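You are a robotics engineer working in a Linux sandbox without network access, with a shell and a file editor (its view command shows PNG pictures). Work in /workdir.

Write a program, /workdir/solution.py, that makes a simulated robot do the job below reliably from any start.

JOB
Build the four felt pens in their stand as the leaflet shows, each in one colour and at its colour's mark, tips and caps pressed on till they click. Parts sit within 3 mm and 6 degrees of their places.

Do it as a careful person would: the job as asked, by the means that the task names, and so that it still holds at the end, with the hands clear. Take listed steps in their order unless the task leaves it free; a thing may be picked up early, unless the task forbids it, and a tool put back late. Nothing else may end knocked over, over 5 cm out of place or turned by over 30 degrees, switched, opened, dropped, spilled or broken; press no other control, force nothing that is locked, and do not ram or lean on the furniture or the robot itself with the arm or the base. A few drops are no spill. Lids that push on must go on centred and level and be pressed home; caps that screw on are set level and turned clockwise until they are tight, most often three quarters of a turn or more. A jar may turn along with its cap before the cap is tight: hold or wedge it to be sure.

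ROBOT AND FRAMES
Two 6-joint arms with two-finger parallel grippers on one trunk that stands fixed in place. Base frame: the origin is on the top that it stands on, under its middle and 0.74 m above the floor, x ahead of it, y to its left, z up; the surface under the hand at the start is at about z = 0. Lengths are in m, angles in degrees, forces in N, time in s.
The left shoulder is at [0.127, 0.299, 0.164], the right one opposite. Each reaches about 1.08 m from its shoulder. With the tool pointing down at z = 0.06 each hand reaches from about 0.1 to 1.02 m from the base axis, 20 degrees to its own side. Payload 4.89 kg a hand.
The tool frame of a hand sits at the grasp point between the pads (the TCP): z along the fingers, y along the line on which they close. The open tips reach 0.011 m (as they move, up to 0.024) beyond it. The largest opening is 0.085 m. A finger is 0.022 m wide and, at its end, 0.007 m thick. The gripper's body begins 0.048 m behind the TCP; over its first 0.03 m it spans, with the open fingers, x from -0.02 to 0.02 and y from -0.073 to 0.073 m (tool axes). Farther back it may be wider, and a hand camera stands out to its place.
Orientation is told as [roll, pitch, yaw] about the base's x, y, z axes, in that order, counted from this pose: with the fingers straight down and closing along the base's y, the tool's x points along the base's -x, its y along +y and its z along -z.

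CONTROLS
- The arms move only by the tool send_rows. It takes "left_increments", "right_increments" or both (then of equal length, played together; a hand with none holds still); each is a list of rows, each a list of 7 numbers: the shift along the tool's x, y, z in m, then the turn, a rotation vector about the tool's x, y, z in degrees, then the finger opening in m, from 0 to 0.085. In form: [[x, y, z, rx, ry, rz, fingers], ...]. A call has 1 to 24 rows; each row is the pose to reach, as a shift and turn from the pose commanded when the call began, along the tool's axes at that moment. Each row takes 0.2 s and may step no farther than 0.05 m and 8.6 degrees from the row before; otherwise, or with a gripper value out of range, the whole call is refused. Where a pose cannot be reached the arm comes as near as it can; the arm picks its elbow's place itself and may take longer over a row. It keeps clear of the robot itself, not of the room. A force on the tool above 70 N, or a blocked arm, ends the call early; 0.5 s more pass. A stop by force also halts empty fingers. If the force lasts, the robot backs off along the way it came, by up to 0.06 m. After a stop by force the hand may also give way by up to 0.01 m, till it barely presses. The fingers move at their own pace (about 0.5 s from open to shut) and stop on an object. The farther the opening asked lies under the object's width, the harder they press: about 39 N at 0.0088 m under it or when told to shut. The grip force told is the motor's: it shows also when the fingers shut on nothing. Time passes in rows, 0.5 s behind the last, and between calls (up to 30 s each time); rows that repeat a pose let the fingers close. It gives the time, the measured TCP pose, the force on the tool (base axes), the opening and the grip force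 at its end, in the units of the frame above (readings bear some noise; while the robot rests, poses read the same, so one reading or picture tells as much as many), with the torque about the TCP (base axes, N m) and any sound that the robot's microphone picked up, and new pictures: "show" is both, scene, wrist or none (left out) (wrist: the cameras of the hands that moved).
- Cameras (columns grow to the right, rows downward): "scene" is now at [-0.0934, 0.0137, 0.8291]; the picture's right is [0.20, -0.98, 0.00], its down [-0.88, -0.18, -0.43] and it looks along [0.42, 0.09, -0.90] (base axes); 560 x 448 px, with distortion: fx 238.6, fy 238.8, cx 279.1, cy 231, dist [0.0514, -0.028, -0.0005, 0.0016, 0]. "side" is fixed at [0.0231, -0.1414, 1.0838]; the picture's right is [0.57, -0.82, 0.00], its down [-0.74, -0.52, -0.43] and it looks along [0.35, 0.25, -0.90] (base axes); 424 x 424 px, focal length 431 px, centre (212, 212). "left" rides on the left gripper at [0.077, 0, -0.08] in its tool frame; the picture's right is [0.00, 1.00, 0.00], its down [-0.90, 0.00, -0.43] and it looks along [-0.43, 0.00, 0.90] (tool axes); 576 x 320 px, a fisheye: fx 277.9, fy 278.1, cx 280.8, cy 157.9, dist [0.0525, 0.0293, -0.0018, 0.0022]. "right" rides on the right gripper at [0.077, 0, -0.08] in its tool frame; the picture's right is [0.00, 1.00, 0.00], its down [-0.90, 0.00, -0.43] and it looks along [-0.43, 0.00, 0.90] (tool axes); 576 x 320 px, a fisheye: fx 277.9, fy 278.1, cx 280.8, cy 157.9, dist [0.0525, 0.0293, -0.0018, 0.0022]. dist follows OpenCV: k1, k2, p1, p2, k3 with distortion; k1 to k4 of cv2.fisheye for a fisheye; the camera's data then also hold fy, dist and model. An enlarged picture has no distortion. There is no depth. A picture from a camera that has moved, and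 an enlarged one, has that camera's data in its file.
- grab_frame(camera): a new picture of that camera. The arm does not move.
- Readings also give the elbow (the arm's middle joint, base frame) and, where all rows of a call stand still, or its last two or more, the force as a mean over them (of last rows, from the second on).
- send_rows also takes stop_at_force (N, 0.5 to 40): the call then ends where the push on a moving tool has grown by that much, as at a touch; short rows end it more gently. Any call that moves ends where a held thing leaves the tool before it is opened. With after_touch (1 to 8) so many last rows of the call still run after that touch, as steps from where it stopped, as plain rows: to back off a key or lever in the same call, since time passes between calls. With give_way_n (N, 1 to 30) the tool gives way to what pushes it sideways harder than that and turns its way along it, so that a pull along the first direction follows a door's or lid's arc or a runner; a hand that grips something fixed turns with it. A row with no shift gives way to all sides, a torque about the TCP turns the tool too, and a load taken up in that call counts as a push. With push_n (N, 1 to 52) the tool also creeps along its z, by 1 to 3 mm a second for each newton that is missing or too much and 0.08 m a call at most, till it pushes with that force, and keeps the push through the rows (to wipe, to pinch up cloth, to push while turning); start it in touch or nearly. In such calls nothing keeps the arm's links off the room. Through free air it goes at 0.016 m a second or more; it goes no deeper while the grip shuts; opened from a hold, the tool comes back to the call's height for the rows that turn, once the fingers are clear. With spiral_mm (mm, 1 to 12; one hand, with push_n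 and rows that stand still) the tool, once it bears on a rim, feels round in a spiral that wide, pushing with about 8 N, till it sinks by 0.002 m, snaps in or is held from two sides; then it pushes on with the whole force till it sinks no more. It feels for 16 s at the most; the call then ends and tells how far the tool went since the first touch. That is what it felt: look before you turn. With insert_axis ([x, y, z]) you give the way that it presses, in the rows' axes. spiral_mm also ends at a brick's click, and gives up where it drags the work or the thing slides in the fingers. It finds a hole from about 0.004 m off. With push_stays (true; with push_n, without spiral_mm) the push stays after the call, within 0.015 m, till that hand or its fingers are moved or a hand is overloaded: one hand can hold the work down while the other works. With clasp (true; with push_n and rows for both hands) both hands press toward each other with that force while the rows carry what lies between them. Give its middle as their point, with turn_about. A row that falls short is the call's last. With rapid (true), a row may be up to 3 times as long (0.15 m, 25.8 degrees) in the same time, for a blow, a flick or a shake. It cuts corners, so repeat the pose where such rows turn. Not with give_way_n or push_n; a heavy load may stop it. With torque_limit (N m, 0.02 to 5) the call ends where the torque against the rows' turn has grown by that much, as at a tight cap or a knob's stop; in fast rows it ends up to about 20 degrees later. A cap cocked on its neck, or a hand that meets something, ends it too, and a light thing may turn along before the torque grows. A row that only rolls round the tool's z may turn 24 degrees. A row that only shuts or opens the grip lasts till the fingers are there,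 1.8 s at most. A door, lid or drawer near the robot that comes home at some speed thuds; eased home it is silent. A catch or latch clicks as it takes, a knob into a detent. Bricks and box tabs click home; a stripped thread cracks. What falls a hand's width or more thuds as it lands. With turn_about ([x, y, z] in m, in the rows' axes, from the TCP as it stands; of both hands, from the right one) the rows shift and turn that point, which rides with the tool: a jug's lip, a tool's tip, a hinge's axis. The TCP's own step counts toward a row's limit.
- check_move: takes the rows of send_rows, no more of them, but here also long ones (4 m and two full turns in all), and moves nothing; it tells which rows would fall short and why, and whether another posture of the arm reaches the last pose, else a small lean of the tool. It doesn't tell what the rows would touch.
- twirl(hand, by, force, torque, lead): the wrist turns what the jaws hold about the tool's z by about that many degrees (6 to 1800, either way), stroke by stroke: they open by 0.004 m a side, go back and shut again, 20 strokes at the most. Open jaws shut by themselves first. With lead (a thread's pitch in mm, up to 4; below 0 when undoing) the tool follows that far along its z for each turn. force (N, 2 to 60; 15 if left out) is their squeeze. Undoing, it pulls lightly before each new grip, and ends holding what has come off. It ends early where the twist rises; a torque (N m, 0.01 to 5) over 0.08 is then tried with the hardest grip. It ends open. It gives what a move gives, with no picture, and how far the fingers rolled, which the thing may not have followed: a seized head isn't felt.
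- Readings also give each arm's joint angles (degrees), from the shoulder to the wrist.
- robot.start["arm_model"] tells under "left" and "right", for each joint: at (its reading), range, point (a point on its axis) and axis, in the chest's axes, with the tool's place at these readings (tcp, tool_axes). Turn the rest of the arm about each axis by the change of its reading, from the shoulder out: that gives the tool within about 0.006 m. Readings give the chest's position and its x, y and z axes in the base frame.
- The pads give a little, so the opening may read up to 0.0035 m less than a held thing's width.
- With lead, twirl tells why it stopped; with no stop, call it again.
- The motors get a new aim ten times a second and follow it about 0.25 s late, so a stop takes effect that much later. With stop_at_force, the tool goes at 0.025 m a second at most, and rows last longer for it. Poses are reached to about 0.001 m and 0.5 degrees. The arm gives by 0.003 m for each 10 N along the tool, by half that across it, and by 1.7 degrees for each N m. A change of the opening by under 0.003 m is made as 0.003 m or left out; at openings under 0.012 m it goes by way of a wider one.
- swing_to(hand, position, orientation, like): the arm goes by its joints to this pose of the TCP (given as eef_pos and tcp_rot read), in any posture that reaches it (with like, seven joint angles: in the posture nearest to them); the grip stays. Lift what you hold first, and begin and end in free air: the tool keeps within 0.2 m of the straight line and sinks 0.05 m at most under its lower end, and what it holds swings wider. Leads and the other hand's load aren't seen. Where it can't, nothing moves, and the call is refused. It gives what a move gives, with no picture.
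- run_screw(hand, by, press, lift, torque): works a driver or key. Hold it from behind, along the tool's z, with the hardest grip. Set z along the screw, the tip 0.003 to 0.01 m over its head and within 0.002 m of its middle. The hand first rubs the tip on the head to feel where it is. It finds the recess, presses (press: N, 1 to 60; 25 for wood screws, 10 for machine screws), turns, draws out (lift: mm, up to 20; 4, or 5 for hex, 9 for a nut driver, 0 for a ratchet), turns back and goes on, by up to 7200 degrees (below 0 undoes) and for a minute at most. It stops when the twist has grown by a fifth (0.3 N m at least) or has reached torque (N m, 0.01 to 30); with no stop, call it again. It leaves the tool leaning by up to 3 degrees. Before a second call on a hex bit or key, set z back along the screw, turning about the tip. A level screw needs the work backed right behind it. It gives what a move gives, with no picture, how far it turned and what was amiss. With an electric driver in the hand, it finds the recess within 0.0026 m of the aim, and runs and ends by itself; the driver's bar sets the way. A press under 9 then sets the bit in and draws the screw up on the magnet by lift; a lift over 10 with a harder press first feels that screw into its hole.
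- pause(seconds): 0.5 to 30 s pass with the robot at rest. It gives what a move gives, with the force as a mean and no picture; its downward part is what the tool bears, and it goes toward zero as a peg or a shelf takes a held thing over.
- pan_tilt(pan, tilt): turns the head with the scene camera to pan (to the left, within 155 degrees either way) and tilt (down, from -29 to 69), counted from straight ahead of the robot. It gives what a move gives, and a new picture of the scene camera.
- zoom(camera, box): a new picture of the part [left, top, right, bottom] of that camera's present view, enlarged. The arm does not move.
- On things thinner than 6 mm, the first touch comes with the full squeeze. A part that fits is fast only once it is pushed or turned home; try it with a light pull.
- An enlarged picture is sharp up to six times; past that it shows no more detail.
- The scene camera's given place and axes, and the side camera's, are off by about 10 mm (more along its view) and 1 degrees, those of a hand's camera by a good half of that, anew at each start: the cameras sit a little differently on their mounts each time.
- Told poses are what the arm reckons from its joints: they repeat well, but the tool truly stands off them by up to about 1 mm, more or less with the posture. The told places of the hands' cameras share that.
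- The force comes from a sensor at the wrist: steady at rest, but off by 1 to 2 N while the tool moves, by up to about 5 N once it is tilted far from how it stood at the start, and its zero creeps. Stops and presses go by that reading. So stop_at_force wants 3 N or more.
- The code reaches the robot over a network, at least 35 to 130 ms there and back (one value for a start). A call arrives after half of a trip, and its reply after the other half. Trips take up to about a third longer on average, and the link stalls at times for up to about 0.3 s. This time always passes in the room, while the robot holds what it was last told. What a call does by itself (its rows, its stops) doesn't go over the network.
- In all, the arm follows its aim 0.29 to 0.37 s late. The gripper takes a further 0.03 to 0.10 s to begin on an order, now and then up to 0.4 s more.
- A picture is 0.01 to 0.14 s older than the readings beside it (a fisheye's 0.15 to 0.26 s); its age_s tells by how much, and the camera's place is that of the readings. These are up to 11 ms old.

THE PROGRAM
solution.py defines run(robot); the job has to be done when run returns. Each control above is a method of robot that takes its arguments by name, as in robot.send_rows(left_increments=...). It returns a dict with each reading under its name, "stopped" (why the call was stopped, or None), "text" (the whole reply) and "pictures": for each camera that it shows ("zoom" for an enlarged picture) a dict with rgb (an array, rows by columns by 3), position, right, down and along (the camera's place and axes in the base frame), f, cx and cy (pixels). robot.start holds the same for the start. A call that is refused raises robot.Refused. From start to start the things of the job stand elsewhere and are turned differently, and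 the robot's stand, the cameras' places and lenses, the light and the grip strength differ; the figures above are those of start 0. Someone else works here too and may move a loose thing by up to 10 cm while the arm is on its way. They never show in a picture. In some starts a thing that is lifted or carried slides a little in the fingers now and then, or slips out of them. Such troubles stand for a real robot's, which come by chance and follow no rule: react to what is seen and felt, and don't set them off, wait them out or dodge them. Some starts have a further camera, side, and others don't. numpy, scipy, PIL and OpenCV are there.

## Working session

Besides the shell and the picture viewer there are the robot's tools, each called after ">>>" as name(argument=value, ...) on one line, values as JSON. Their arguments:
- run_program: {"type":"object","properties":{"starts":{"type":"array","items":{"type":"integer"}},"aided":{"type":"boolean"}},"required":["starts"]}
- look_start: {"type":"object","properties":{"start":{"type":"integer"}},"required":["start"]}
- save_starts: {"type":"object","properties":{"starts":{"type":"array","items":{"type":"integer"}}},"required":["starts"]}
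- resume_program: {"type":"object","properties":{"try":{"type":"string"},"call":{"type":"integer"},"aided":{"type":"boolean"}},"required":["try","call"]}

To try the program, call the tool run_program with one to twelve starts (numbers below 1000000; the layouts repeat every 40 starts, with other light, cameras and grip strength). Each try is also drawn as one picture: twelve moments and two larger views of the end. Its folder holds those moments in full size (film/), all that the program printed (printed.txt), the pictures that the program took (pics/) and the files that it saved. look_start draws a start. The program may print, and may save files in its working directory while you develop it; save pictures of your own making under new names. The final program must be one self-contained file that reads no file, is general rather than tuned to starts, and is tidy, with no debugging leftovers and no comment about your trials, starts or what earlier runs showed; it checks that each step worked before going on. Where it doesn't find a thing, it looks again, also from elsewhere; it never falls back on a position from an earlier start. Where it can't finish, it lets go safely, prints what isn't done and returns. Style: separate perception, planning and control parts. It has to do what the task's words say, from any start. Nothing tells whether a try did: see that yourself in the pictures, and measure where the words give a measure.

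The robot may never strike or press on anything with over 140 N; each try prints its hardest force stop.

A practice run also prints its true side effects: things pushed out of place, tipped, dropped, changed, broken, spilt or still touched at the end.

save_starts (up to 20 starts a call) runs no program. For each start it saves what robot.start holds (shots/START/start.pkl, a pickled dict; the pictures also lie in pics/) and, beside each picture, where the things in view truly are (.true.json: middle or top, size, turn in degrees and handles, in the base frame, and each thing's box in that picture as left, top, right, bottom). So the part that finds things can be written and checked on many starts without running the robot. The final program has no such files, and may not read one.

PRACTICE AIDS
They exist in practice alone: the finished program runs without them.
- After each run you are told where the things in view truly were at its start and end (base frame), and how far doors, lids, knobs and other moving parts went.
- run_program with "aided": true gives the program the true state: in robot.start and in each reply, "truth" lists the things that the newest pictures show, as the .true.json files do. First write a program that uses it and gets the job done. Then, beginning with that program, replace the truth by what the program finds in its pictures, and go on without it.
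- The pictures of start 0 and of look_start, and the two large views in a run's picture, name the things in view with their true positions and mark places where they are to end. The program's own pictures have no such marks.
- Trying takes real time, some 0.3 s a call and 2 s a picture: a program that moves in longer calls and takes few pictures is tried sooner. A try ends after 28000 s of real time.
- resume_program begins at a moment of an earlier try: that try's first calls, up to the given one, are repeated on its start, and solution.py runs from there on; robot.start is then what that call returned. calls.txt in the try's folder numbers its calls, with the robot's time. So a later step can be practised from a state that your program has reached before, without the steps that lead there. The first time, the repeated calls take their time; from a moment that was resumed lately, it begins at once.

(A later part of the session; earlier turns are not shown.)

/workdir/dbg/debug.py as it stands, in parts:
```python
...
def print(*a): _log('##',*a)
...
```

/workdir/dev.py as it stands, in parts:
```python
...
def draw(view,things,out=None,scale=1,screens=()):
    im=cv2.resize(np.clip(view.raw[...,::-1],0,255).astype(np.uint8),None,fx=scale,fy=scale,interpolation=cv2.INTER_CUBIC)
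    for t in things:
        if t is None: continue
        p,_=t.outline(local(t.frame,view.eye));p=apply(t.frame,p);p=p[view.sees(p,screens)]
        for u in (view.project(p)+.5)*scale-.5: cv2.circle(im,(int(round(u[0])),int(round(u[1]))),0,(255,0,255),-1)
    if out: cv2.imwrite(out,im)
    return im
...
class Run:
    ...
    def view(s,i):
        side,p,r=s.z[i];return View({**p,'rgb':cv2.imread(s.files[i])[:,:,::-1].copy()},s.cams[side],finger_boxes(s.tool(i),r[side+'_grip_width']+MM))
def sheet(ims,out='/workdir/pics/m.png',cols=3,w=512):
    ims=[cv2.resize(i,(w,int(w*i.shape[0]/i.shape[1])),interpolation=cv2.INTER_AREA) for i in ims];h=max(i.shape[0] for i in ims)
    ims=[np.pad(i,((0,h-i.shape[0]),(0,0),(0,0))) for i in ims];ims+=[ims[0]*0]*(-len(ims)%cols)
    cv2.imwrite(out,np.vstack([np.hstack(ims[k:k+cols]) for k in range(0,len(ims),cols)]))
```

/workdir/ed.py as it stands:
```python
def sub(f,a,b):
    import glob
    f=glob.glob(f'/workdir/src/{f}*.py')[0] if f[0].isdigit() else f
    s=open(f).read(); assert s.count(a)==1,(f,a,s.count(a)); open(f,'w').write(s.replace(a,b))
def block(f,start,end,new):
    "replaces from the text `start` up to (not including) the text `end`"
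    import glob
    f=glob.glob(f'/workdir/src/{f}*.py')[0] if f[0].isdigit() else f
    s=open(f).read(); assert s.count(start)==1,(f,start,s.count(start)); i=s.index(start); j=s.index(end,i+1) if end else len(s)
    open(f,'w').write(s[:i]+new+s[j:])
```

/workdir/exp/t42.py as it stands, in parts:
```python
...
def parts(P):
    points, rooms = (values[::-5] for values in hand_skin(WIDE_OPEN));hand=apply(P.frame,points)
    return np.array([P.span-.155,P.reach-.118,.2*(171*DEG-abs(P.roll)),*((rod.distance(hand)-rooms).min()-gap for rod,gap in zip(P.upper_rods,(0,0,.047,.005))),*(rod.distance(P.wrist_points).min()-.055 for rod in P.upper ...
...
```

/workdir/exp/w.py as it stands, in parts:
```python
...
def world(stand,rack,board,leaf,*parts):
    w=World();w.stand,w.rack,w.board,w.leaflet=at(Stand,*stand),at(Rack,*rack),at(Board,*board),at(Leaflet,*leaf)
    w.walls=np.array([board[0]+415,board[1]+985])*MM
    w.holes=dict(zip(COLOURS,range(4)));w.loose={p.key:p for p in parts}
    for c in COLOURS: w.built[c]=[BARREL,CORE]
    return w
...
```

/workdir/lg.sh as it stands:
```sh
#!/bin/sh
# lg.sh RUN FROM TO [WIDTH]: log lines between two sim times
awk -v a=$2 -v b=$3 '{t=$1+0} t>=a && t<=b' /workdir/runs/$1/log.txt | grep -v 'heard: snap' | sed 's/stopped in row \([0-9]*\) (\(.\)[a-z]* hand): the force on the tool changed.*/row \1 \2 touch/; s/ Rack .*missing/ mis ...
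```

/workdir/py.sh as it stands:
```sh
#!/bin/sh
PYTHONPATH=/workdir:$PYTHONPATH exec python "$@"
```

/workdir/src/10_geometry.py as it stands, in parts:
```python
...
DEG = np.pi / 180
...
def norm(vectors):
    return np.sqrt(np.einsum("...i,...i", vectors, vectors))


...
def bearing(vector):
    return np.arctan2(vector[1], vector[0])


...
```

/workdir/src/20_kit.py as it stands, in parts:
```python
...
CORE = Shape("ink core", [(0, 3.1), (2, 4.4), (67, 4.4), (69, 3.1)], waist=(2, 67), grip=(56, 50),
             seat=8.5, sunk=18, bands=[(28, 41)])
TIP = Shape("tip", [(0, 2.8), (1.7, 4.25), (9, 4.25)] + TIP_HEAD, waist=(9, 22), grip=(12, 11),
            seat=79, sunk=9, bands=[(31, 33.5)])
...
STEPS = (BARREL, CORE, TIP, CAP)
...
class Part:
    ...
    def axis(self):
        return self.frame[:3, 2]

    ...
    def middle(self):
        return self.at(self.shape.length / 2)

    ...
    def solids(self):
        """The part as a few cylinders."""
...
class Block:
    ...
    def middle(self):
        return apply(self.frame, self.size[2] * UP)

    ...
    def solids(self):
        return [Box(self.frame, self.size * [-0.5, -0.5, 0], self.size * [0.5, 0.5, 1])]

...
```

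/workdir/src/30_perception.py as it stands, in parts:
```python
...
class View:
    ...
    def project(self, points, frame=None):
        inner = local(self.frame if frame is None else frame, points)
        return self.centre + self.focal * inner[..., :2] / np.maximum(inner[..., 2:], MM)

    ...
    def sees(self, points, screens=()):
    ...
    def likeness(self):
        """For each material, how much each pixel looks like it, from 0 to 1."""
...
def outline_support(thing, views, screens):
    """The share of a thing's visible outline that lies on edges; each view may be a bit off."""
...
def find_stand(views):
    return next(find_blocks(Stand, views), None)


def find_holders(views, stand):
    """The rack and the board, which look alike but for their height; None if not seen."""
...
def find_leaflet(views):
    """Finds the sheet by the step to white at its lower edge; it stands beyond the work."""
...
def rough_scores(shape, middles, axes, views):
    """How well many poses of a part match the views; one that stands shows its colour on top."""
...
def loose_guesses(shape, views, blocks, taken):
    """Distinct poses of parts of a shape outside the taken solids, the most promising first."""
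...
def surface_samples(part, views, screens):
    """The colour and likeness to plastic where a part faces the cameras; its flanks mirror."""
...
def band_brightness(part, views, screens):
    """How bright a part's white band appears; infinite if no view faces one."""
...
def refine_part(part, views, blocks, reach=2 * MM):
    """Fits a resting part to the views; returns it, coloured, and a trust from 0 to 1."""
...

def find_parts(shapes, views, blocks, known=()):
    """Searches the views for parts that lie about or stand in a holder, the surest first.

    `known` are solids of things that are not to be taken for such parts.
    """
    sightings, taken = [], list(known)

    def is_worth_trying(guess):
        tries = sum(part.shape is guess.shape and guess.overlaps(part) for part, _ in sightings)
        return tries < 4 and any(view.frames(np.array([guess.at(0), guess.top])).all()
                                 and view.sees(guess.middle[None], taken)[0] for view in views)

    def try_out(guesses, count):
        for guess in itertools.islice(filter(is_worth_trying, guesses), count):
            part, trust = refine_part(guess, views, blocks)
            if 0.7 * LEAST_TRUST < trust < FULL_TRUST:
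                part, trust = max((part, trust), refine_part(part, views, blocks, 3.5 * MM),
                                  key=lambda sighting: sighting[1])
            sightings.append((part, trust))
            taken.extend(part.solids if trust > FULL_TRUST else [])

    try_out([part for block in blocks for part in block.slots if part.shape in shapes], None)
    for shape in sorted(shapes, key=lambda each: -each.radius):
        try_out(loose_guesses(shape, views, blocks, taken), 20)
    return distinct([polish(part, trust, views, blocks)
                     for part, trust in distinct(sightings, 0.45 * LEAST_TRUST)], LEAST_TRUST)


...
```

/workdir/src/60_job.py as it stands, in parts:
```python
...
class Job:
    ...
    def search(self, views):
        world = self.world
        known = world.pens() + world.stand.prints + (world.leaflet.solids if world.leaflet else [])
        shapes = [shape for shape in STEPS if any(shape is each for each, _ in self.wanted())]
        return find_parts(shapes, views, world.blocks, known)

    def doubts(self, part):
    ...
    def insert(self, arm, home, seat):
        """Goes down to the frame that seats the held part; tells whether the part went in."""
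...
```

View /workdir/pics/m.png

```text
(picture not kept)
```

```bash
cd /workdir && cat > exp/h12.py <<'EOF'
from dev import *
R=Run('031_start175');V=[R.view(z) for z in range(1,9)];stand=find_stand(V);B=[stand,*find_holders(V,stand)]
p0=next(p for p,t in find_parts([TIP],V[4:],B,stand.prints) if p.colour=='black');print(p0.middle*1e3,bearing(p0.axis)/DEG)
ims=[]
for zs in ((71,72),(105,106),(147,148)):
    W=[R.view(z) for z in zs];q,t=refine_part(p0,W,B)
    print(zs,'from prior',q,round(t,2),'rough',100*rough_scores(TIP,q.middle[None],q.axis[None],W),[100*rough_scores(TIP,q.middle[None],q.axis[None],[w]) for w in W])
    for n,g in enumerate(loose_guesses(TIP,W,B,[])):
        if norm(g.middle-p0.middle)<.03: r,t=refine_part(g,W,B);print('   ',n,(g.middle-p0.middle)*1e3,round(bearing(g.axis)/DEG),round(np.arcsin(g.axis[2])/DEG),rough_scores(TIP,g.middle[None],g.axis[None],W)*100,round(t,2))
    if zs[0]!=105:
        for w in W: ims.append(cv2.cvtColor((w.likeness['plastic']*255).clip(0,255).astype(np.uint8),cv2.COLOR_GRAY2BGR))
sheet(ims,cols=4,w=300)
EOF
./py.sh exp/h12.py; ./lg.sh 031_start177 960 1066 220
```

```text
[ 233.  -300.6    6.4] 97.15882202483259
(71, 72) from prior black tip 0.78 rough [59.8] [array([52.6]), array([61.5])]
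    2 [ 5.9 -4.4  0.3] 110 0 [60.1] 0.16
    3 [ 7.9 -6.4  0.3] -70 0 [58.9] 0.29
    6 [ 3.9  1.6 13.1] 0 90 [48.6] 0.27
    7 [  9.9 -14.4  13.7] 10 58 [47.] 0.22
    9 [5.9 9.6 0.3] 60 0 [44.1] 0.17
    12 [3.9 7.6 0.3] -120 0 [41.4] 0.16
    13 [  7.9 -22.4   0.3] 70 0 [40.7] 0.09
(105, 106) from prior black tip 0.74 rough [58.1] [array([53.8]), array([57.2])]
    2 [ 5.3 -3.9  0.3] 110 0 [61.] 0.16
    3 [ 7.3 -5.9  4.3] -60 12 [59.] 0.29
    7 [  1.3 -27.9   0.3] -140 0 [45.2] 0.12
    8 [ 7.3 10.1  0.3] 70 0 [45.] 0.27
    11 [5.3 8.1 0.3] -110 0 [43.1] 0.1
    13 [  9.3 -15.9  13.7] 0 58 [42.9] 0.19
    14 [  9.3 -17.9   0.3] 80 0 [41.1] 0.1
(147, 148) from prior black tip 0.72 rough [57.6] [array([54.3]), array([55.5])]
    1 [-1.3  0.   0.3] 100 0 [59.4] 0.72
    2 [ 6.7 -4.   0.3] -60 0 [58.5] 0.31
    3 [ 4.7  0.  13.1] 0 90 [47.5] 0.26
    4 [ 6.7 12.   0.3] 60 0 [42.9] 0.15
    5 [  8.7 -14.   13.7] 10 58 [41.] 0.18
963s c591 z72   seen bla-tip:0.93
963s c591 z72 inspect black tip [228.8 -219.2 6.5] yaw -86 pitch -0.5 moved [-6.4 -0.4 0.6]
963s c591 z72 pick False right black tip w [85.3] None
963s c591 z72 pick False left black tip w [22.7] None
975s c596 z73   confirm right black tip [0.3 0.5 0.0] 0.93 tilt 22 open [16.9]
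983s c601 z73 pick True right black tip w [13.3] [-22.5 0.2 18.3][0.94 0.00 0.34]
1000s c608 z73 laid [204.6 -100.2 81.6]
1010s c617 z75   seen bla-tip:0.95 blu-tip:0.53
1010s c617 z75 inspect black tip [200.2 -104.9 6.6] yaw -179 pitch -0.9 moved [0.2 -4.9 -0.1]
1024s c623 z76   confirm right black tip [-0.9 0.1 0.0] 0.98 tilt 46 open [25.4]
1035s c630 z76 pick True right black tip w [13.3] [5.2 -0.1 32.9][-0.71 0.00 -0.70]
1045s c635 z77   held 0.78 foot [0.2 0.6 0.0] tilt [0.1 -0.9 -0.1]
1045s c635 z77   seat [315.9 -18.5 83.4] stand 0.81 [0.1 -3.2 0.5] pen 0.87 [-0.5 0.4 -0.1]
1062s c650 z77   press 1 zero 0.5 11.9/1 9.7/1 8.7/3 8.2/5 7.9/7 6.8/10 6.5/12 5.6/14 4.9/17 4.5/20 3.9/22 0.5/16 0.9/6 1.2/0
1062s c650 z77 insert True black tip off [-1.1 -0.8 0.2] F [0.6 0.1 0.5]
1065s c652 z77 DONE black tip 1
```

View /workdir/pics/m.png

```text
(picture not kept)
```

```bash
cd /workdir && python - <<'EOF'
import sys; sys.path.insert(0,'/workdir')
from ed import *
sub('30','''def find_parts(shapes, views, blocks, known=()):
    """Searches the views for parts that lie about or stand in a holder, the surest first.

    `known` are solids of things that are not to be taken for such parts.
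    """''','''def find_parts(shapes, views, blocks, known=(), expected=()):
    """Searches the views for parts that lie about or stand in a holder, the surest first.

    `known` are solids of things that are not to be taken for such parts; `expected` are parts
    where they were last seen.
    """''')
sub('30','return tries < 4 and','return tries < 5 and')
sub('30','''    try_out([part for block in blocks for part in block.slots if part.shape in shapes], None)
''','''    slots = [part for block in blocks for part in block.slots]
    try_out([part for part in (*slots, *expected) if part.shape in shapes], None)
''')
sub('60','''        return find_parts(shapes, views, world.blocks, known)
''','''        return find_parts(shapes, views, world.blocks, known, world.loose.values())
''')
EOF
cat > exp/h13.py <<'EOF'
from dev import *
R=Run('031_start189');ims=[]
for z0 in (1,46):
  V=[R.view(z) for z in range(z0,z0+8)];stand=find_stand(V);B=[stand,*find_holders(V,stand)];lf=find_leaflet(V);scr=[b.solids[0] for b in B]
  for W in (V[:4],V[4:]):
    for p,t in find_parts(STEPS[1:],W,B,stand.prints+lf.solids+[s for q in stand.slots for s in q.solids]):
        if p.key==(CORE,'black'):
            rgb,pl=surface_samples(p,W,scr);print(z0,p.middle*1e3,round(np.arcsin(p.axis[2])/DEG),round(t,2),'sup',round(outline_support(p,W,scr),2),np.median(rgb,axis=0),'band',band_brightness(p,W,scr),[int(w.sees(p.middle[None],scr)[0]) for w in W])
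            v=min(W,key=lambda v:norm(v.project(p.middle[None])[0]-v.size/2));ims.append(cv2.getRectSubPix(draw(v,[p],scale=2,screens=scr),(260,260),tuple(map(float,2*v.project(p.middle[None])[0]))))
sheet(ims,cols=5,w=240)
EOF
./py.sh exp/h13.py; ./lg.sh 031_start177 840 945 260 | grep -v 'pick False'
```

```text
1 [193.1 445.3  38.6] 89 0.69 sup 0.69 [56.6 56.  57.1] band 113.316536 [1, 1, 0, 0]
1 [273.1 289.2   2. ] 1 0.48 sup 0.7 [52.2 47.4 38.2] band 50.398907 [1, 1, 1, 0]
1 [ 279.8 -217.6    4.9] -1 0.71 sup 0.72 [29.4 24.9 19.9] band 31.163008 [0, 1, 1, 0]
1 [ 148.9 -101.6   22.6] 28 0.59 sup 0.59 [39.6 43.7 55.2] band 97.591774 [0, 0, 1, 1]
46 [ 281.3 -124.9    4.6] 1 0.76 sup 0.76 [35.1 31.  25.2] band 40.59061 [0, 1, 1, 1]
46 [ 279.4 -223.6    3. ] -1 0.75 sup 0.75 [28.5 24.9 19.5] band 35.154514 [0, 1, 1, 0]
46 [ 148.3 -100.9   21.5] -26 0.61 sup 0.61 [42.  44.9 52.6] band 107.874374 [0, 0, 1, 1]
46 [192.6 445.6  37.9] 89 0.72 sup 0.72 [57.  55.1 55.2] band 126.25307 [1, 1, 0, 0]
46 [ 148.2 -100.1   22.3] 24 0.63 sup 0.63 [43.2 48.1 58.8] band 110.42239 [0, 0, 0, 1]
866s c527 z63   seen bla-tip:0.92
866s c527 z63 inspect black tip [242.9 -218.4 6.7] yaw -84 pitch 0.1 moved [0.0 0.4 0.9]
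881s c533 z64   confirm right black tip [-0.8 0.0 0.0] 0.87 tilt 0 open [30.0]
886s c536 z64   stop: row 5 r touch
887s c537 z64   gap [0.2] F [0.8 0.3 1.1] stand 0.00 [0.0 0.0 0.0]
891s c540 z64 roll True black tip
902s c549 z66   seen bla-tip:0.90
902s c549 z66 inspect black tip [243.1 -218.1 6.3] yaw -85 pitch -0.4 moved [3.1 0.6 -0.4]
912s c554 z67   confirm right black tip [-0.4 -0.1 0.0] 0.84 tilt 0 open [30.0]
916s c557 z67   stop: row 5 r touch
918s c558 z67   gap [0.4] F [-0.1 0.1 0.4] stand 0.00 [0.0 0.0 0.0]
922s c561 z67 roll True black tip
932s c570 z69   seen bla-tip:0.86
932s c570 z69 inspect black tip [240.2 -218.4 5.9] yaw -86 pitch 0.2 moved [0.1 -0.1 -0.4]
942s c575 z70   confirm right black tip [-0.8 -0.2 0.0] 0.89 tilt 0 open [30.0]
```

View /workdir/pics/m.png

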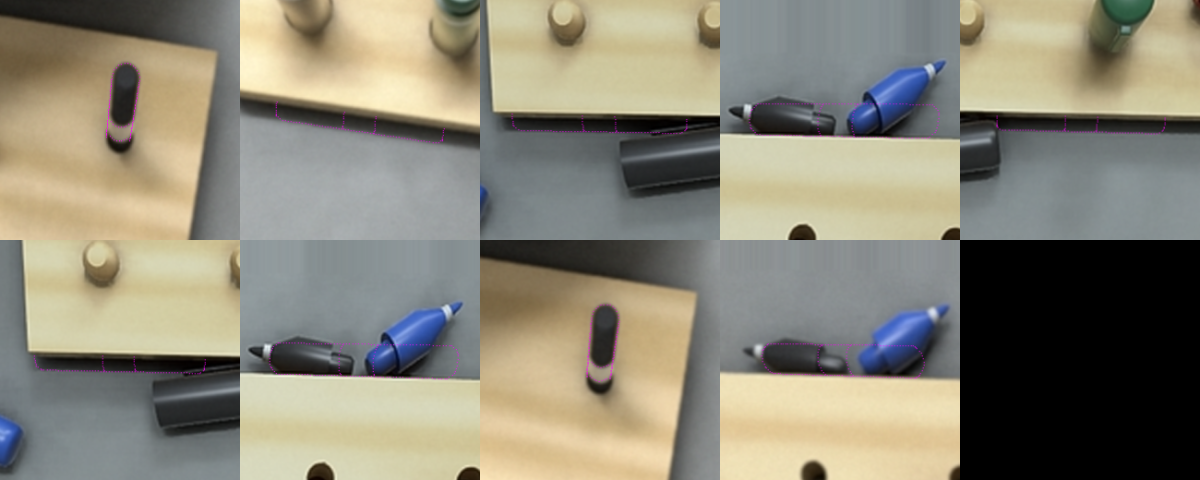

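```bash
cd /workdir && wc -l src/*.py && cat src/10_geometry.py src/20_kit.py src/25_robot.py
```

```text
   164 src/10_geometry.py
   333 src/20_kit.py
   136 src/25_robot.py
   639 src/30_perception.py
   469 src/40_planning.py
   170 src/50_control.py
   536 src/60_job.py
  2447 total
"""Builds four felt pens in their stand: all barrels, then ink cores, tips and caps.

The file has five parts: geometry, the model of the kit and the robot, perception, planning
and control; the job at the end ties them together. Lengths are in m, angles in radians.
"""
import itertools
from dataclasses import dataclass, replace
from functools import cached_property, lru_cache

import cv2
import numpy as np
from scipy.optimize import least_squares, linear_sum_assignment
from scipy.spatial.transform import Rotation

# ======================================================================================
# Geometry
# ======================================================================================

MM = 0.001
DEG = np.pi / 180
UP = np.array([0.0, 0.0, 1.0])


def norm(vectors):
    return np.sqrt(np.einsum("...i,...i", vectors, vectors))


def unit(vectors):
    vectors = np.asarray(vectors, float)
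    return vectors / (norm(vectors)[..., None] + 1e-12)


def heading(angle):
    """The level direction at this angle from x."""
    return np.stack([np.cos(angle), np.sin(angle), np.zeros_like(angle)], axis=-1)


def bearing(vector):
    return np.arctan2(vector[1], vector[0])


def wrap(angle):
    return (angle + np.pi) % (2 * np.pi) - np.pi


def angle_between(a, b):
    return np.arctan2(norm(np.cross(a, b)), np.dot(a, b))


def ramp(values, zero, one):
    return np.clip((values - zero) / (one - zero), 0, 1)


def turn(rotation_vector):
    return cv2.Rodrigues(np.asarray(rotation_vector, float))[0]


def turn_vector(rotation):
    return Rotation.from_matrix(rotation).as_rotvec()


def swing(a, b):
    """The least rotation that takes direction a to direction b."""
    axis = np.cross(a, b)
    if norm(axis) < 1e-9:
        axis = np.cross(a, np.eye(3)[np.argmin(np.abs(a))])
    return turn(unit(axis) * angle_between(a, b))


def pose(rotation, position):
    frame = np.eye(4)
    frame[:3, :3], frame[:3, 3] = rotation, position
    return frame


def inverse(frame):
    return pose(frame[:3, :3].T, -frame[:3, 3] @ frame[:3, :3])


def apply(frame, points):
    return np.asarray(points) @ frame[:3, :3].T + frame[:3, 3]


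def local(frame, points):
    return (np.asarray(points) - frame[:3, 3]) @ frame[:3, :3]


def shifted(frame, shift):
    return pose(frame[:3, :3], frame[:3, 3] + shift)


def turned(frame, rotation, pivot):
    return pose(rotation @ frame[:3, :3], pivot + rotation @ (frame[:3, 3] - pivot))


def around(point, radius):
    """Six points that mark a ball."""
    return point + radius * np.vstack([np.eye(3), -np.eye(3)])


def moved(thing, frame):
    """A thing whose frame is given within another frame, as seen from outside that one."""
    return replace(thing, frame=frame @ thing.frame)


class Box:
    """A solid between two corners given in a frame."""

    def __init__(self, frame, corner, opposite):
        self.frame = frame
        self.low, self.high = np.minimum(corner, opposite), np.maximum(corner, opposite)
        self.centre = apply(frame, (self.low + self.high) / 2)
        self.extent = norm(self.high - self.low) / 2

    def distance(self, points):
        inner = local(self.frame, points)
        excess = np.maximum(self.low - inner, inner - self.high)
        return norm(np.maximum(excess, 0)) + np.minimum(excess.max(-1), 0)

    def hides(self, eye, points):
        start = local(self.frame, eye)
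        way = local(self.frame, points) - start + 1e-12
        crossings = np.array([(self.low - start) / way, (self.high - start) / way])
        enter, leave = crossings.min(0).max(-1), crossings.max(0).min(-1)
        return (enter < leave) & (leave > 0) & (enter < 0.998)

    def skin(self, spacing):
        """Points that cover the surface."""
        ticks = [np.linspace(a, b, int(np.ceil((b - a) / spacing)) + 1)
                 for a, b in zip(self.low, self.high)]
        grid = np.stack(np.meshgrid(*ticks), -1).reshape(-1, 3)
        return apply(self.frame, grid[((grid == self.low) | (grid == self.high)).any(1)])


class Rod:
    """A solid cylinder between two points."""

    def __init__(self, start, end, radius):
        start, end = np.asarray(start, float), np.asarray(end, float)
        self.centre, self.axis = (start + end) / 2, unit(end - start)
        self.half, self.radius = norm(end - start) / 2, radius
        self.extent = np.hypot(self.half, radius)

    def distance(self, points):
        offsets = points - self.centre
        along = offsets @ self.axis
        beside = norm(offsets - along[..., None] * self.axis) - self.radius
        beyond = np.abs(along) - self.half
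        outside = np.hypot(np.maximum(beside, 0), np.maximum(beyond, 0))
        return outside + np.minimum(np.maximum(beside, beyond), 0)

    def hides(self, eye, points):
        nearest = norm(self.centre - eye) + np.linspace(-self.extent, self.extent, 15)
        depths = np.minimum(nearest, norm(points - eye)[:, None] - MM)
        probes = eye + unit(points - eye)[:, None] * depths[..., None]
        return self.distance(probes).min(1) < -0.3 * MM

    def spine(self, spacing):
        """Points along the axis: balls of the rod's radius about them stand for the rod."""
        reach = max(self.half - self.radius / 2, 0)
        steps = np.linspace(-reach, reach, int(2 * reach / spacing) + 2)
        return self.centre + steps[:, None] * self.axis


# ======================================================================================
# Model of the kit
# ======================================================================================

COLOURS = ("red", "green", "blue", "black")
OUTLINE_STEP = 1.2 * MM


class Shape:
    """A round part, measured in mm from its foot, the end that points down in the pen.

    profile: (height, radius) of its corners; waist: the stretch that fingers can hold;
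    grip: where the pads should begin, and may begin at the lowest, when it is fitted;
    seat: its foot's height in the pen; sunk: how deep it stands in its holder; bands: white
    stretches; mouth: (height, radius) of its bore; clip: how far its clip stands out, and
    between which heights.
    """

    def __init__(self, name, profile, waist, grip, seat, sunk=0, bands=(), mouth=(0, 0),
                 clip=(0, 0, 0)):
        self.name = name
        self.heights, self.radii = np.array([(0, 0), *profile, (profile[-1][0], 0)]).T * MM
        self.length, self.radius = self.heights[-1], self.radii.max()
        self.waist, self.grip = np.array(waist) * MM, np.array(grip) * MM
        self.seat, self.sunk = seat * MM, sunk * MM
        self.clip, *self.clip_span = np.array(clip) * MM
        self.bands = np.reshape(bands, (-1, 2)) * MM
        self.mouth = np.array(mouth) * MM

    def radius_at(self, heights):
        return np.interp(heights, self.heights[1:-1], self.radii[1:-1], left=0, right=0)

    def is_white(self, height):
        return any(low - MM < height < high + MM for low, high in self.bands)

    @cached_property
    def surface(self):
        """Points and normals spread over the coloured surface."""
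        around = heading(np.linspace(0, 2 * np.pi, 16, endpoint=False))
        points, normals = [], []
        for k, (rise, swell) in enumerate(zip(np.diff(self.heights), np.diff(self.radii))):
            count = int(np.hypot(rise, swell) / (2.5 * MM)) + 1
            for share in (np.arange(count) + 0.5) / count:
                height, radius = self.heights[k] + share * rise, self.radii[k] + share * swell
                bore = height == self.mouth[0] and radius < 1.05 * self.mouth[1]
                if not (bore or self.is_white(height)):
                    points.append(radius * around + height * UP)
                    normals.append(unit(rise * around - swell * UP))
        return np.vstack(points), np.vstack(normals)

    def outline(self, eye):
        """Points and tangents of the edges seen from an eye, all in the part's own frame.

        The flanks along a clip are left out, as it may stand out on either side.
        """
        far, toward = np.hypot(eye[0], eye[1]) + 1e-9, bearing(eye)
        rises, swells = np.diff(self.heights), np.diff(self.radii)
        points, tangents = [], []

        def faces(k, angles):
            return (rises[k] * (far * np.cos(angles) - self.radii[k])
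                    > swells[k] * (eye[2] - self.heights[k]))

        def add_ring(height, radius, seen):
            angles = np.linspace(-np.pi, np.pi, int(6.3 * radius / OUTLINE_STEP) + 6, False)
            angles = angles[seen(angles)] + toward
            points.append(radius * heading(angles) + height * UP)
            tangents.append(heading(angles + np.pi / 2))

        for k, (rise, swell) in enumerate(zip(rises, swells)):
            height, radius = self.heights[k], self.radii[k]
            if k > 0:
                add_ring(height, radius, lambda a: faces(k - 1, a) != faces(k, a))
            cosine = (radius + swell * (eye[2] - height) / max(rise, 1e-9)) / far
            if abs(cosine) < 1:
                count = int(np.hypot(rise, swell) / OUTLINE_STEP) + 1
                shares = (np.arange(count) + 0.5) / count
                shares = shares[np.searchsorted(self.clip_span, height + shares * rise) != 1]
                for out in heading(toward + np.arccos(cosine) * np.array([-1, 1])):
                    flank = swell * out + rise * UP
                    points.append(radius * out + height * UP + shares[:, None] * flank)
                    tangents.append(np.tile(unit(flank), (len(shares), 1)))
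        for height in self.bands.ravel():
            radius = self.radius_at(height)
            add_ring(height, radius, lambda a: far * np.cos(a) - radius > 0.2 * norm(eye))
        if self.mouth[1] and (eye[2] > self.mouth[0]) == (self.mouth[0] > 0):
            if abs(eye[2] - self.mouth[0]) > 0.25 * far:
                add_ring(*self.mouth, np.isfinite)
        points, tangents = np.vstack(points), np.vstack(tangents)
        probes = points + np.geomspace(0.5, 80, 14)[:, None, None] * MM * unit(eye - points)
        covered = (norm(probes[..., :2]) < self.radius_at(probes[..., 2]) - 0.05 * MM).any(0)
        return points[~covered], tangents[~covered]


BARREL_BODY = [(0, 6.7), (2, 8.5), (76, 8.5), (76, 7), (87, 7), (88, 6.2)]
TIP_HEAD = [(9, 6.7), (22, 6.7), (31, 2.6), (33.5, 2.4), (33.5, 1.6), (36, 1.5), (39, 0.5)]

BARREL = Shape("barrel", BARREL_BODY, waist=(2, 76), grip=(58, 46), seat=0, sunk=18,
               bands=[(65.5, 68.5)], mouth=(88, 5))
CORE = Shape("ink core", [(0, 3.1), (2, 4.4), (67, 4.4), (69, 3.1)], waist=(2, 67), grip=(56, 50),
             seat=8.5, sunk=18, bands=[(28, 41)])
TIP = Shape("tip", [(0, 2.8), (1.7, 4.25), (9, 4.25)] + TIP_HEAD, waist=(9, 22), grip=(12, 11),
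            seat=79, sunk=9, bands=[(31, 33.5)])
CAP = Shape("cap", [(0, 9.4), (46, 9.4), (49, 8.4), (50, 6.4)], waist=(0, 46), grip=(26, 11),
            seat=76, mouth=(0, 7.4), clip=(2.6, 11, 45))
TIPPED = Shape("barrel with tip", BARREL_BODY + [(79 + h, r) for h, r in TIP_HEAD], waist=(2, 76),
               grip=(58, 46), seat=0, bands=[(65.5, 68.5), (110, 112.5)])
STEPS = (BARREL, CORE, TIP, CAP)


@dataclass(frozen=True, eq=False)
class Part:
    """A round part; its frame has the origin at the foot and z along the axis."""

    shape: Shape
    colour: str
    frame: np.ndarray

    def __str__(self):
        return f"{self.colour} {self.shape.name}"

    @property
    def key(self):
        return self.shape, self.colour

    @property
    def axis(self):
        return self.frame[:3, 2]

    @property
    def middle(self):
        return self.at(self.shape.length / 2)

    @property
    def top(self):
        return self.at(self.shape.length)

    @property
    def upright(self):
        return abs(self.axis[2]) > 0.95

    @property
    def alike(self):
        """The ways round in which it can be taken; both ends of an ink core are the same."""
        reverse = replace(self, frame=pose(self.frame[:3, :3] * [1, -1, -1], self.top))
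        return [self, reverse] if self.shape is CORE else [self]

    def overlaps(self, other):
        spine = np.array([self.at(share * self.shape.length) for share in (0.15, 0.4, 0.6, 0.8)])
        return any(solid.distance(spine).min() < 0 for solid in other.solids)

    def is_under(self, point):
        return norm((point - self.middle)[:2]) < 0.01

    def at(self, height):
        return self.frame[:3, 3] + height * self.axis

    def outline(self, eye):
        return self.shape.outline(eye)

    @cached_property
    def solids(self):
        """The part as a few cylinders."""
        shape = self.shape
        cuts = [0, shape.length]
        if shape is TIP:
            cuts = [0, *shape.waist, shape.waist[1] + 5 * MM, shape.bands[0, 0], shape.length]
        return [Rod(self.at(a), self.at(b), shape.radius_at(a + 0.2 * (b - a)) + shape.clip / 2)
                for a, b in zip(cuts, cuts[1:])]


@dataclass(frozen=True, eq=False)
class Block:
    """A wooden block; its frame has the origin under its middle and x along its length."""

    frame: np.ndarray
    size = np.zeros(3)
    holds = ()

    @property
    def middle(self):
        return apply(self.frame, self.size[2] * UP)

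    @cached_property
    def solids(self):
        return [Box(self.frame, self.size * [-0.5, -0.5, 0], self.size * [0.5, 0.5, 1])]

    @property
    def rim(self):
        return apply(self.frame, self.outline(UP)[0])

    @property
    def slots(self):
        """Each kind of part that it holds, standing in each of its places."""
        spots = apply(self.frame, np.vstack([self.row(56 * MM, y * MM) for y in (-32, 32)]))
        return [Part(shape, "", pose(np.eye(3), spot - shape.sunk * UP))
                for shape in self.holds for spot in spots]

    @classmethod
    def row(cls, pitch, y):
        """Four evenly spaced spots on the top, in the block's own frame."""
        return np.array([[(k - 1.5) * pitch, y, cls.size[2]] for k in range(4)])

    @staticmethod
    def rectangle(middle, size, counts, share):
        """Points and tangents on this share of each side of a rectangle."""
        points, tangents = [], []
        for along, sign in itertools.product((0, 1), (-1, 1)):
            offsets = np.zeros((counts[along], 3))
            offsets[:, along] = np.linspace(-share, share, counts[along]) * size[along] / 2
            offsets[:, 1 - along] = sign * size[1 - along] / 2
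            points.append(middle + offsets)
            tangents.append(np.tile(np.eye(3)[along], (counts[along], 1)))
        return np.vstack(points), np.vstack(tangents)

    def outline(self, eye):
        return self.rectangle(self.size[2] * UP, self.size, (40, 24), 0.95)

    @classmethod
    def pattern(cls, x, y):
        """Seen from above: 1 where there is bare wood, -1 where there must be none."""
        outside = np.maximum(np.abs(x) - cls.size[0] / 2, np.abs(y) - cls.size[1] / 2)
        return np.where(outside < 0, 1.0, -1.0 * (outside < 12 * MM))


class Rack(Block):
    """Holds the barrels and ink cores."""

    size = np.array([230, 130, 22]) * MM
    holds = (BARREL, CORE)


class Board(Block):
    """Has a row of holes for the tips and a row of pegs for the caps."""

    size = np.array([230, 130, 16]) * MM
    holds = (TIP, CAP)

    @property
    def holes(self):
        return apply(self.frame, self.row(56 * MM, -32 * MM))

    @property
    def pegs(self):
        return apply(self.frame, self.row(56 * MM, 32 * MM))

    @cached_property
    def solids(self):
        slab = Box(self.frame, self.size * [-0.5, -0.5, 0], self.size * [0.5, 0.5, 1])
        return [slab] + [Rod(peg, peg + 10.5 * MM * UP, 6.6 * MM) for peg in self.pegs]


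class Stand(Block):
    """Has a row of holes, each with a coloured mark on its -y side."""

    size = np.array([212, 76, 30]) * MM
    pitch, hole_y, hole_radius, hole_depth = 52 * MM, 8 * MM, 9 * MM, 26 * MM
    mark_y, mark_size = -24 * MM, np.array([34, 14.2]) * MM

    @property
    def holes(self):
        return apply(self.frame, self.row(self.pitch, self.hole_y))

    @property
    def marks(self):
        return apply(self.frame, self.row(self.pitch, self.mark_y))

    @property
    def slots(self):
        return [self.seated(BARREL, "", hole) for hole in range(4)]

    @property
    def prints(self):
        """The space in which its coloured marks could be mistaken for parts."""
        half = np.array([self.size[0] / 2, 8 * MM, 12 * MM])
        middles = np.array([[0, self.mark_y, self.size[2]], [0, -self.size[1] / 2 + 4 * MM, 0.015]])
        return [Box(self.frame, middle - half, middle + half) for middle in middles]

    def seated(self, shape, colour, hole):
        """A part as it sits in the finished pen in a hole."""
        foot = self.holes[hole] + (shape.seat - self.hole_depth) * UP
        return Part(shape, colour, pose(np.eye(3), foot))

    def outline(self, eye):
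        angles = np.linspace(0, 2 * np.pi, 20, endpoint=False)
        edges = [(hole + self.hole_radius * heading(angles), heading(angles + np.pi / 2))
                 for hole in self.row(self.pitch, self.hole_y)]
        edges += [self.rectangle(mark, self.mark_size, (10, 6), 0.55)
                  for mark in self.row(self.pitch, self.mark_y)]
        edges.append(self.rectangle(self.size[2] * UP, self.size, (24, 10), 0.95))
        return tuple(np.vstack(half) for half in zip(*edges))

    @classmethod
    def pattern(cls, x, y):
        beside = np.abs(np.abs(np.abs(x) - cls.pitch) - cls.pitch / 2)
        mark = (beside < cls.mark_size[0] / 2) & (np.abs(y - cls.mark_y) < cls.mark_size[1] / 2)
        hole = np.hypot(beside, y - cls.hole_y) < cls.hole_radius
        return np.where(mark | hole, -3.0, super().pattern(x, y))


def ground_height(points, blocks, margin=0.0):
    """The height of the table or block under each point; blocks count as wider by `margin`."""
    flat = np.reshape(points, (-1, 3))
    height = np.zeros(len(flat))
    for block in blocks:
        x, y = np.abs(block.frame[:3, :2].T @ flat.T + inverse(block.frame)[:2, 3:]) - margin
        over = (x < block.size[0] / 2) & (y < block.size[1] / 2)
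        height = np.maximum(height, over * block.size[2])
    return height.reshape(np.shape(points)[:-1])


@dataclass(frozen=True, eq=False)
class Leaflet:
    """The propped-up sheet; its frame has the origin mid its lower edge and x to its back."""

    frame: np.ndarray
    width, slant, lean = 0.42, 0.3, 29 * DEG

    @cached_property
    def solids(self):
        """The sheet with a margin that grows toward its top, as a touch of it is not felt."""
        sheet = self.frame @ pose(turn([0, self.lean - 3 * DEG, 0]), np.zeros(3))
        return [Box(sheet, [-0.01, -self.width / 2 - 0.03, 0],
                    [0.2, self.width / 2 + 0.03, self.slant + 0.012])]

    @classmethod
    def pattern(cls, x, y):
        """Seen from above: 1 along its lower edge, -1 on the table before and beside that."""
        outside = np.maximum(-x - 5 * MM, np.abs(y) - cls.width / 2)
        table = (outside < 20 * MM) * (1 + 8 * (x > -5 * MM))
        return np.where(outside < 0, 1.0, -table) * (x < 0)


# ======================================================================================
# Model of the robot
# ======================================================================================

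FINGERS_DOWN = np.diag([-1.0, 1.0, -1.0])
WIDE_OPEN = 85 * MM
PAD_HALF_WIDTH = 11 * MM
CAMERA_PLACE = np.array([77, 0, -80]) * MM
CAMERA_GAZE = 12 * DEG  # from the tool's z to the middle of what the fingers leave in view
NEAREST_WALLS = np.array([0.6, 0.64])  # the walls ahead and to the left are at least this far


def fixtures(walls):
    """The head's mast on its foot, the walls ahead and to the left, and the shelf ahead."""
    x, y = walls
    mast = [([-0.15, -0.025, 0], [0.015, 0.025, 1]), ([-0.15, -0.06, 0.7], [-0.01, 0.06, 1]),
            ([-0.04, -0.028, 0.08], [0.075, 0.028, 0.108])]
    room = [([x, -2, 0], [1, 2, 1]), ([-1, y, 0], [1, 2, 1]), ([x - 0.42, -2, 0.645], [1, 2, 1])]
    return [Rod(0 * UP, 0.08 * UP, 0.049)] + [Box(np.eye(4), *corners) for corners in mast + room]


def fingertip(opening):
    """How far the fingers reach beyond the TCP."""
    return (24.2 - 13 * ramp(opening, 12 * MM, WIDE_OPEN) ** 2.2) * MM


def finger_boxes(frame, opening):
    """The pads and their backs, then the links behind them."""
    inner, tip = opening / 2 / MM, fingertip(opening) / MM
    sections = [(11, inner, inner + 7, tip, -14), (11, inner + 7, inner + 13.5, tip - 6.5, -14),
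                (14, inner + 2, inner + 22, -4, -14), (18, inner, inner + 32, -14, -32),
                (20, 0, min(inner + 45, 75), -32, -48)]
    return [Box(frame, *np.array([[-x, sign * near, front], [x, sign * far, back]]) * MM)
            for x, near, far, front, back in sections for sign in (-1, 1)]


@lru_cache(maxsize=None)
def hand_skin(opening):
    """Points on the hand in the tool's frame, each with the room it needs around it."""
    fingers = finger_boxes(np.eye(4), opening)
    body = [Box(np.eye(4), np.array(low) * MM, np.array(high) * MM) for low, high in (
        ([-20, -73, -100], [20, 73, -48]), ([-56, -25, -120], [-30, 25, -82]),
        ([65, -22, -117], [100, 22, -82]), ([30, -22, -120], [65, 22, -100]))]
    sections = (fingers[:4], 3.7, 0), (fingers[4:], 9, 3), (body, 13, 6)
    groups = [(box.skin(spacing * MM), room * MM)
              for boxes, spacing, room in sections for box in boxes]
    groups.append((Rod(-0.1 * UP, -0.2 * UP, 0.038).spine(0.02), 0.045))
    return (np.vstack([points for points, _ in groups]),
            np.concatenate([np.full(len(points), room) for points, room in groups]))


class Posture:
    """How an arm stands, by six numbers that change as smoothly as its joints do.

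    They are: the azimuth of the arm's plane, the wrist's reach in it, the TCP's height, the
    tool's pitch in that plane, its splay out of it and its roll.
    """

    UPPER_ARM, FOREARM, WRIST_LINK, HAND, OFFSET = 0.425, 0.392, 0.1, 0.242, 0.134

    def __init__(self, base, values):
        self.base, self.values = base, values
        azimuth, self.reach, height, self.pitch, self.splay, self.roll = values
        self.out, across = heading(azimuth), heading(azimuth + np.pi / 2)
        self.inward = -np.sign(base[1]) * across
        self.link = np.cos(self.pitch) * self.out + np.sin(self.pitch) * UP
        z = np.cos(self.splay) * np.cross(across, self.link) + np.sin(self.splay) * across
        x = -turn(self.roll * z) @ self.link
        self.wrist = base + self.reach * self.out + self.OFFSET * self.inward
        self.wrist[2] = height - self.HAND * z[2]
        self.frame = pose(np.c_[x, np.cross(z, x), z], self.wrist + self.HAND * z)
        self.cuff = self.wrist - self.WRIST_LINK * self.link - self.OFFSET * self.inward
        self.span = norm(self.cuff - base)

    @classmethod
    def holding(cls, base, frame):
        x, z = frame[:3, 0], frame[:3, 2]
        wrist = frame[:3, 3] - cls.HAND * z - base
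        reach = np.sqrt(max(norm(wrist[:2]) ** 2 - cls.OFFSET ** 2, 0))
        azimuth = bearing(wrist) + np.sign(base[1]) * np.arctan2(cls.OFFSET, reach)
        across = heading(azimuth + np.pi / 2)
        link = unit(np.cross(z, across))
        return cls(base, np.array([azimuth, reach, frame[2, 3],
                                   np.arctan2(z @ heading(azimuth), -z[2]), np.arcsin(z @ across),
                                   np.arctan2(np.cross(x, link) @ z, -x @ link)]))

    @cached_property
    def upper_rods(self):
        """The column, shoulder, upper arm and forearm."""
        line = unit(self.cuff - self.base)
        along = (self.UPPER_ARM ** 2 - self.FOREARM ** 2 + self.span ** 2) / (2 * self.span)
        above = np.cross(line, np.cross(UP, self.out))
        elbow = self.base + along * line + np.sqrt(max(self.UPPER_ARM ** 2 - along ** 2, 0)) * above
        beside = self.OFFSET * self.inward
        return [Rod(self.base * [1, 1, 0], self.base + 0.06 * UP, 0.075),
                Rod(self.base, self.base + 0.2 * self.inward, 0.06),
                Rod(self.base + beside, elbow + beside, 0.05), Rod(elbow, self.cuff, 0.04)]

    @cached_property
    def wrist_rods(self):
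        return [Rod(self.cuff - 0.055 * self.inward, self.cuff + self.OFFSET * self.inward, 0.04),
                Rod(self.wrist - 0.155 * self.link, self.wrist, 0.04),
                Rod(*apply(self.frame, [-0.3 * UP, -0.1 * UP]), 0.04)]

    @cached_property
    def wrist_points(self):
        return np.vstack([rod.spine(0.025) for rod in self.wrist_rods])

    @property
    def arm_skin(self):
        """Points along the wrist and forearm, each with the room it needs, more near the work."""
        forearm = self.upper_rods[3].spine(0.04)
        extra = np.r_[np.zeros(len(self.wrist_points)), ramp(forearm[:, 2], 0.4, 0.3)]
        return np.vstack([self.wrist_points, forearm]), 0.055 + 0.025 * extra

    @cached_property
    def ease(self):
        """How far the arm is from its limits and from touching itself, roughly in m."""
        points, rooms = (values[::-5] for values in hand_skin(WIDE_OPEN))
        hand = apply(self.frame, points)
        return min(self.span - 0.155, 0.805 - self.span, self.reach - 0.118,
                   0.2 * (171 * DEG - abs(self.roll)), 0.2 * (65 * DEG - abs(self.splay)),
                   *((rod.distance(hand) - rooms).min() - gap
                     for rod, gap in zip(self.upper_rods, (0, 0, 0.047, 0.005))),
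                   *(rod.distance(self.wrist_points).min() - 0.055 for rod in self.upper_rods[:3]))

    @property
    def solids(self):
        """The space that the other arm has to keep out of."""
        column, *links = self.upper_rods
        hand = Rod(*apply(self.frame, [-0.13 * UP, 0.03 * UP]), 0.1)
        return [column] + [Rod(rod.centre - (rod.half + 0.02) * rod.axis,
                               rod.centre + (rod.half + 0.02) * rod.axis, rod.radius + 0.012)
                           for rod in (*links, *self.wrist_rods, hand)]
```

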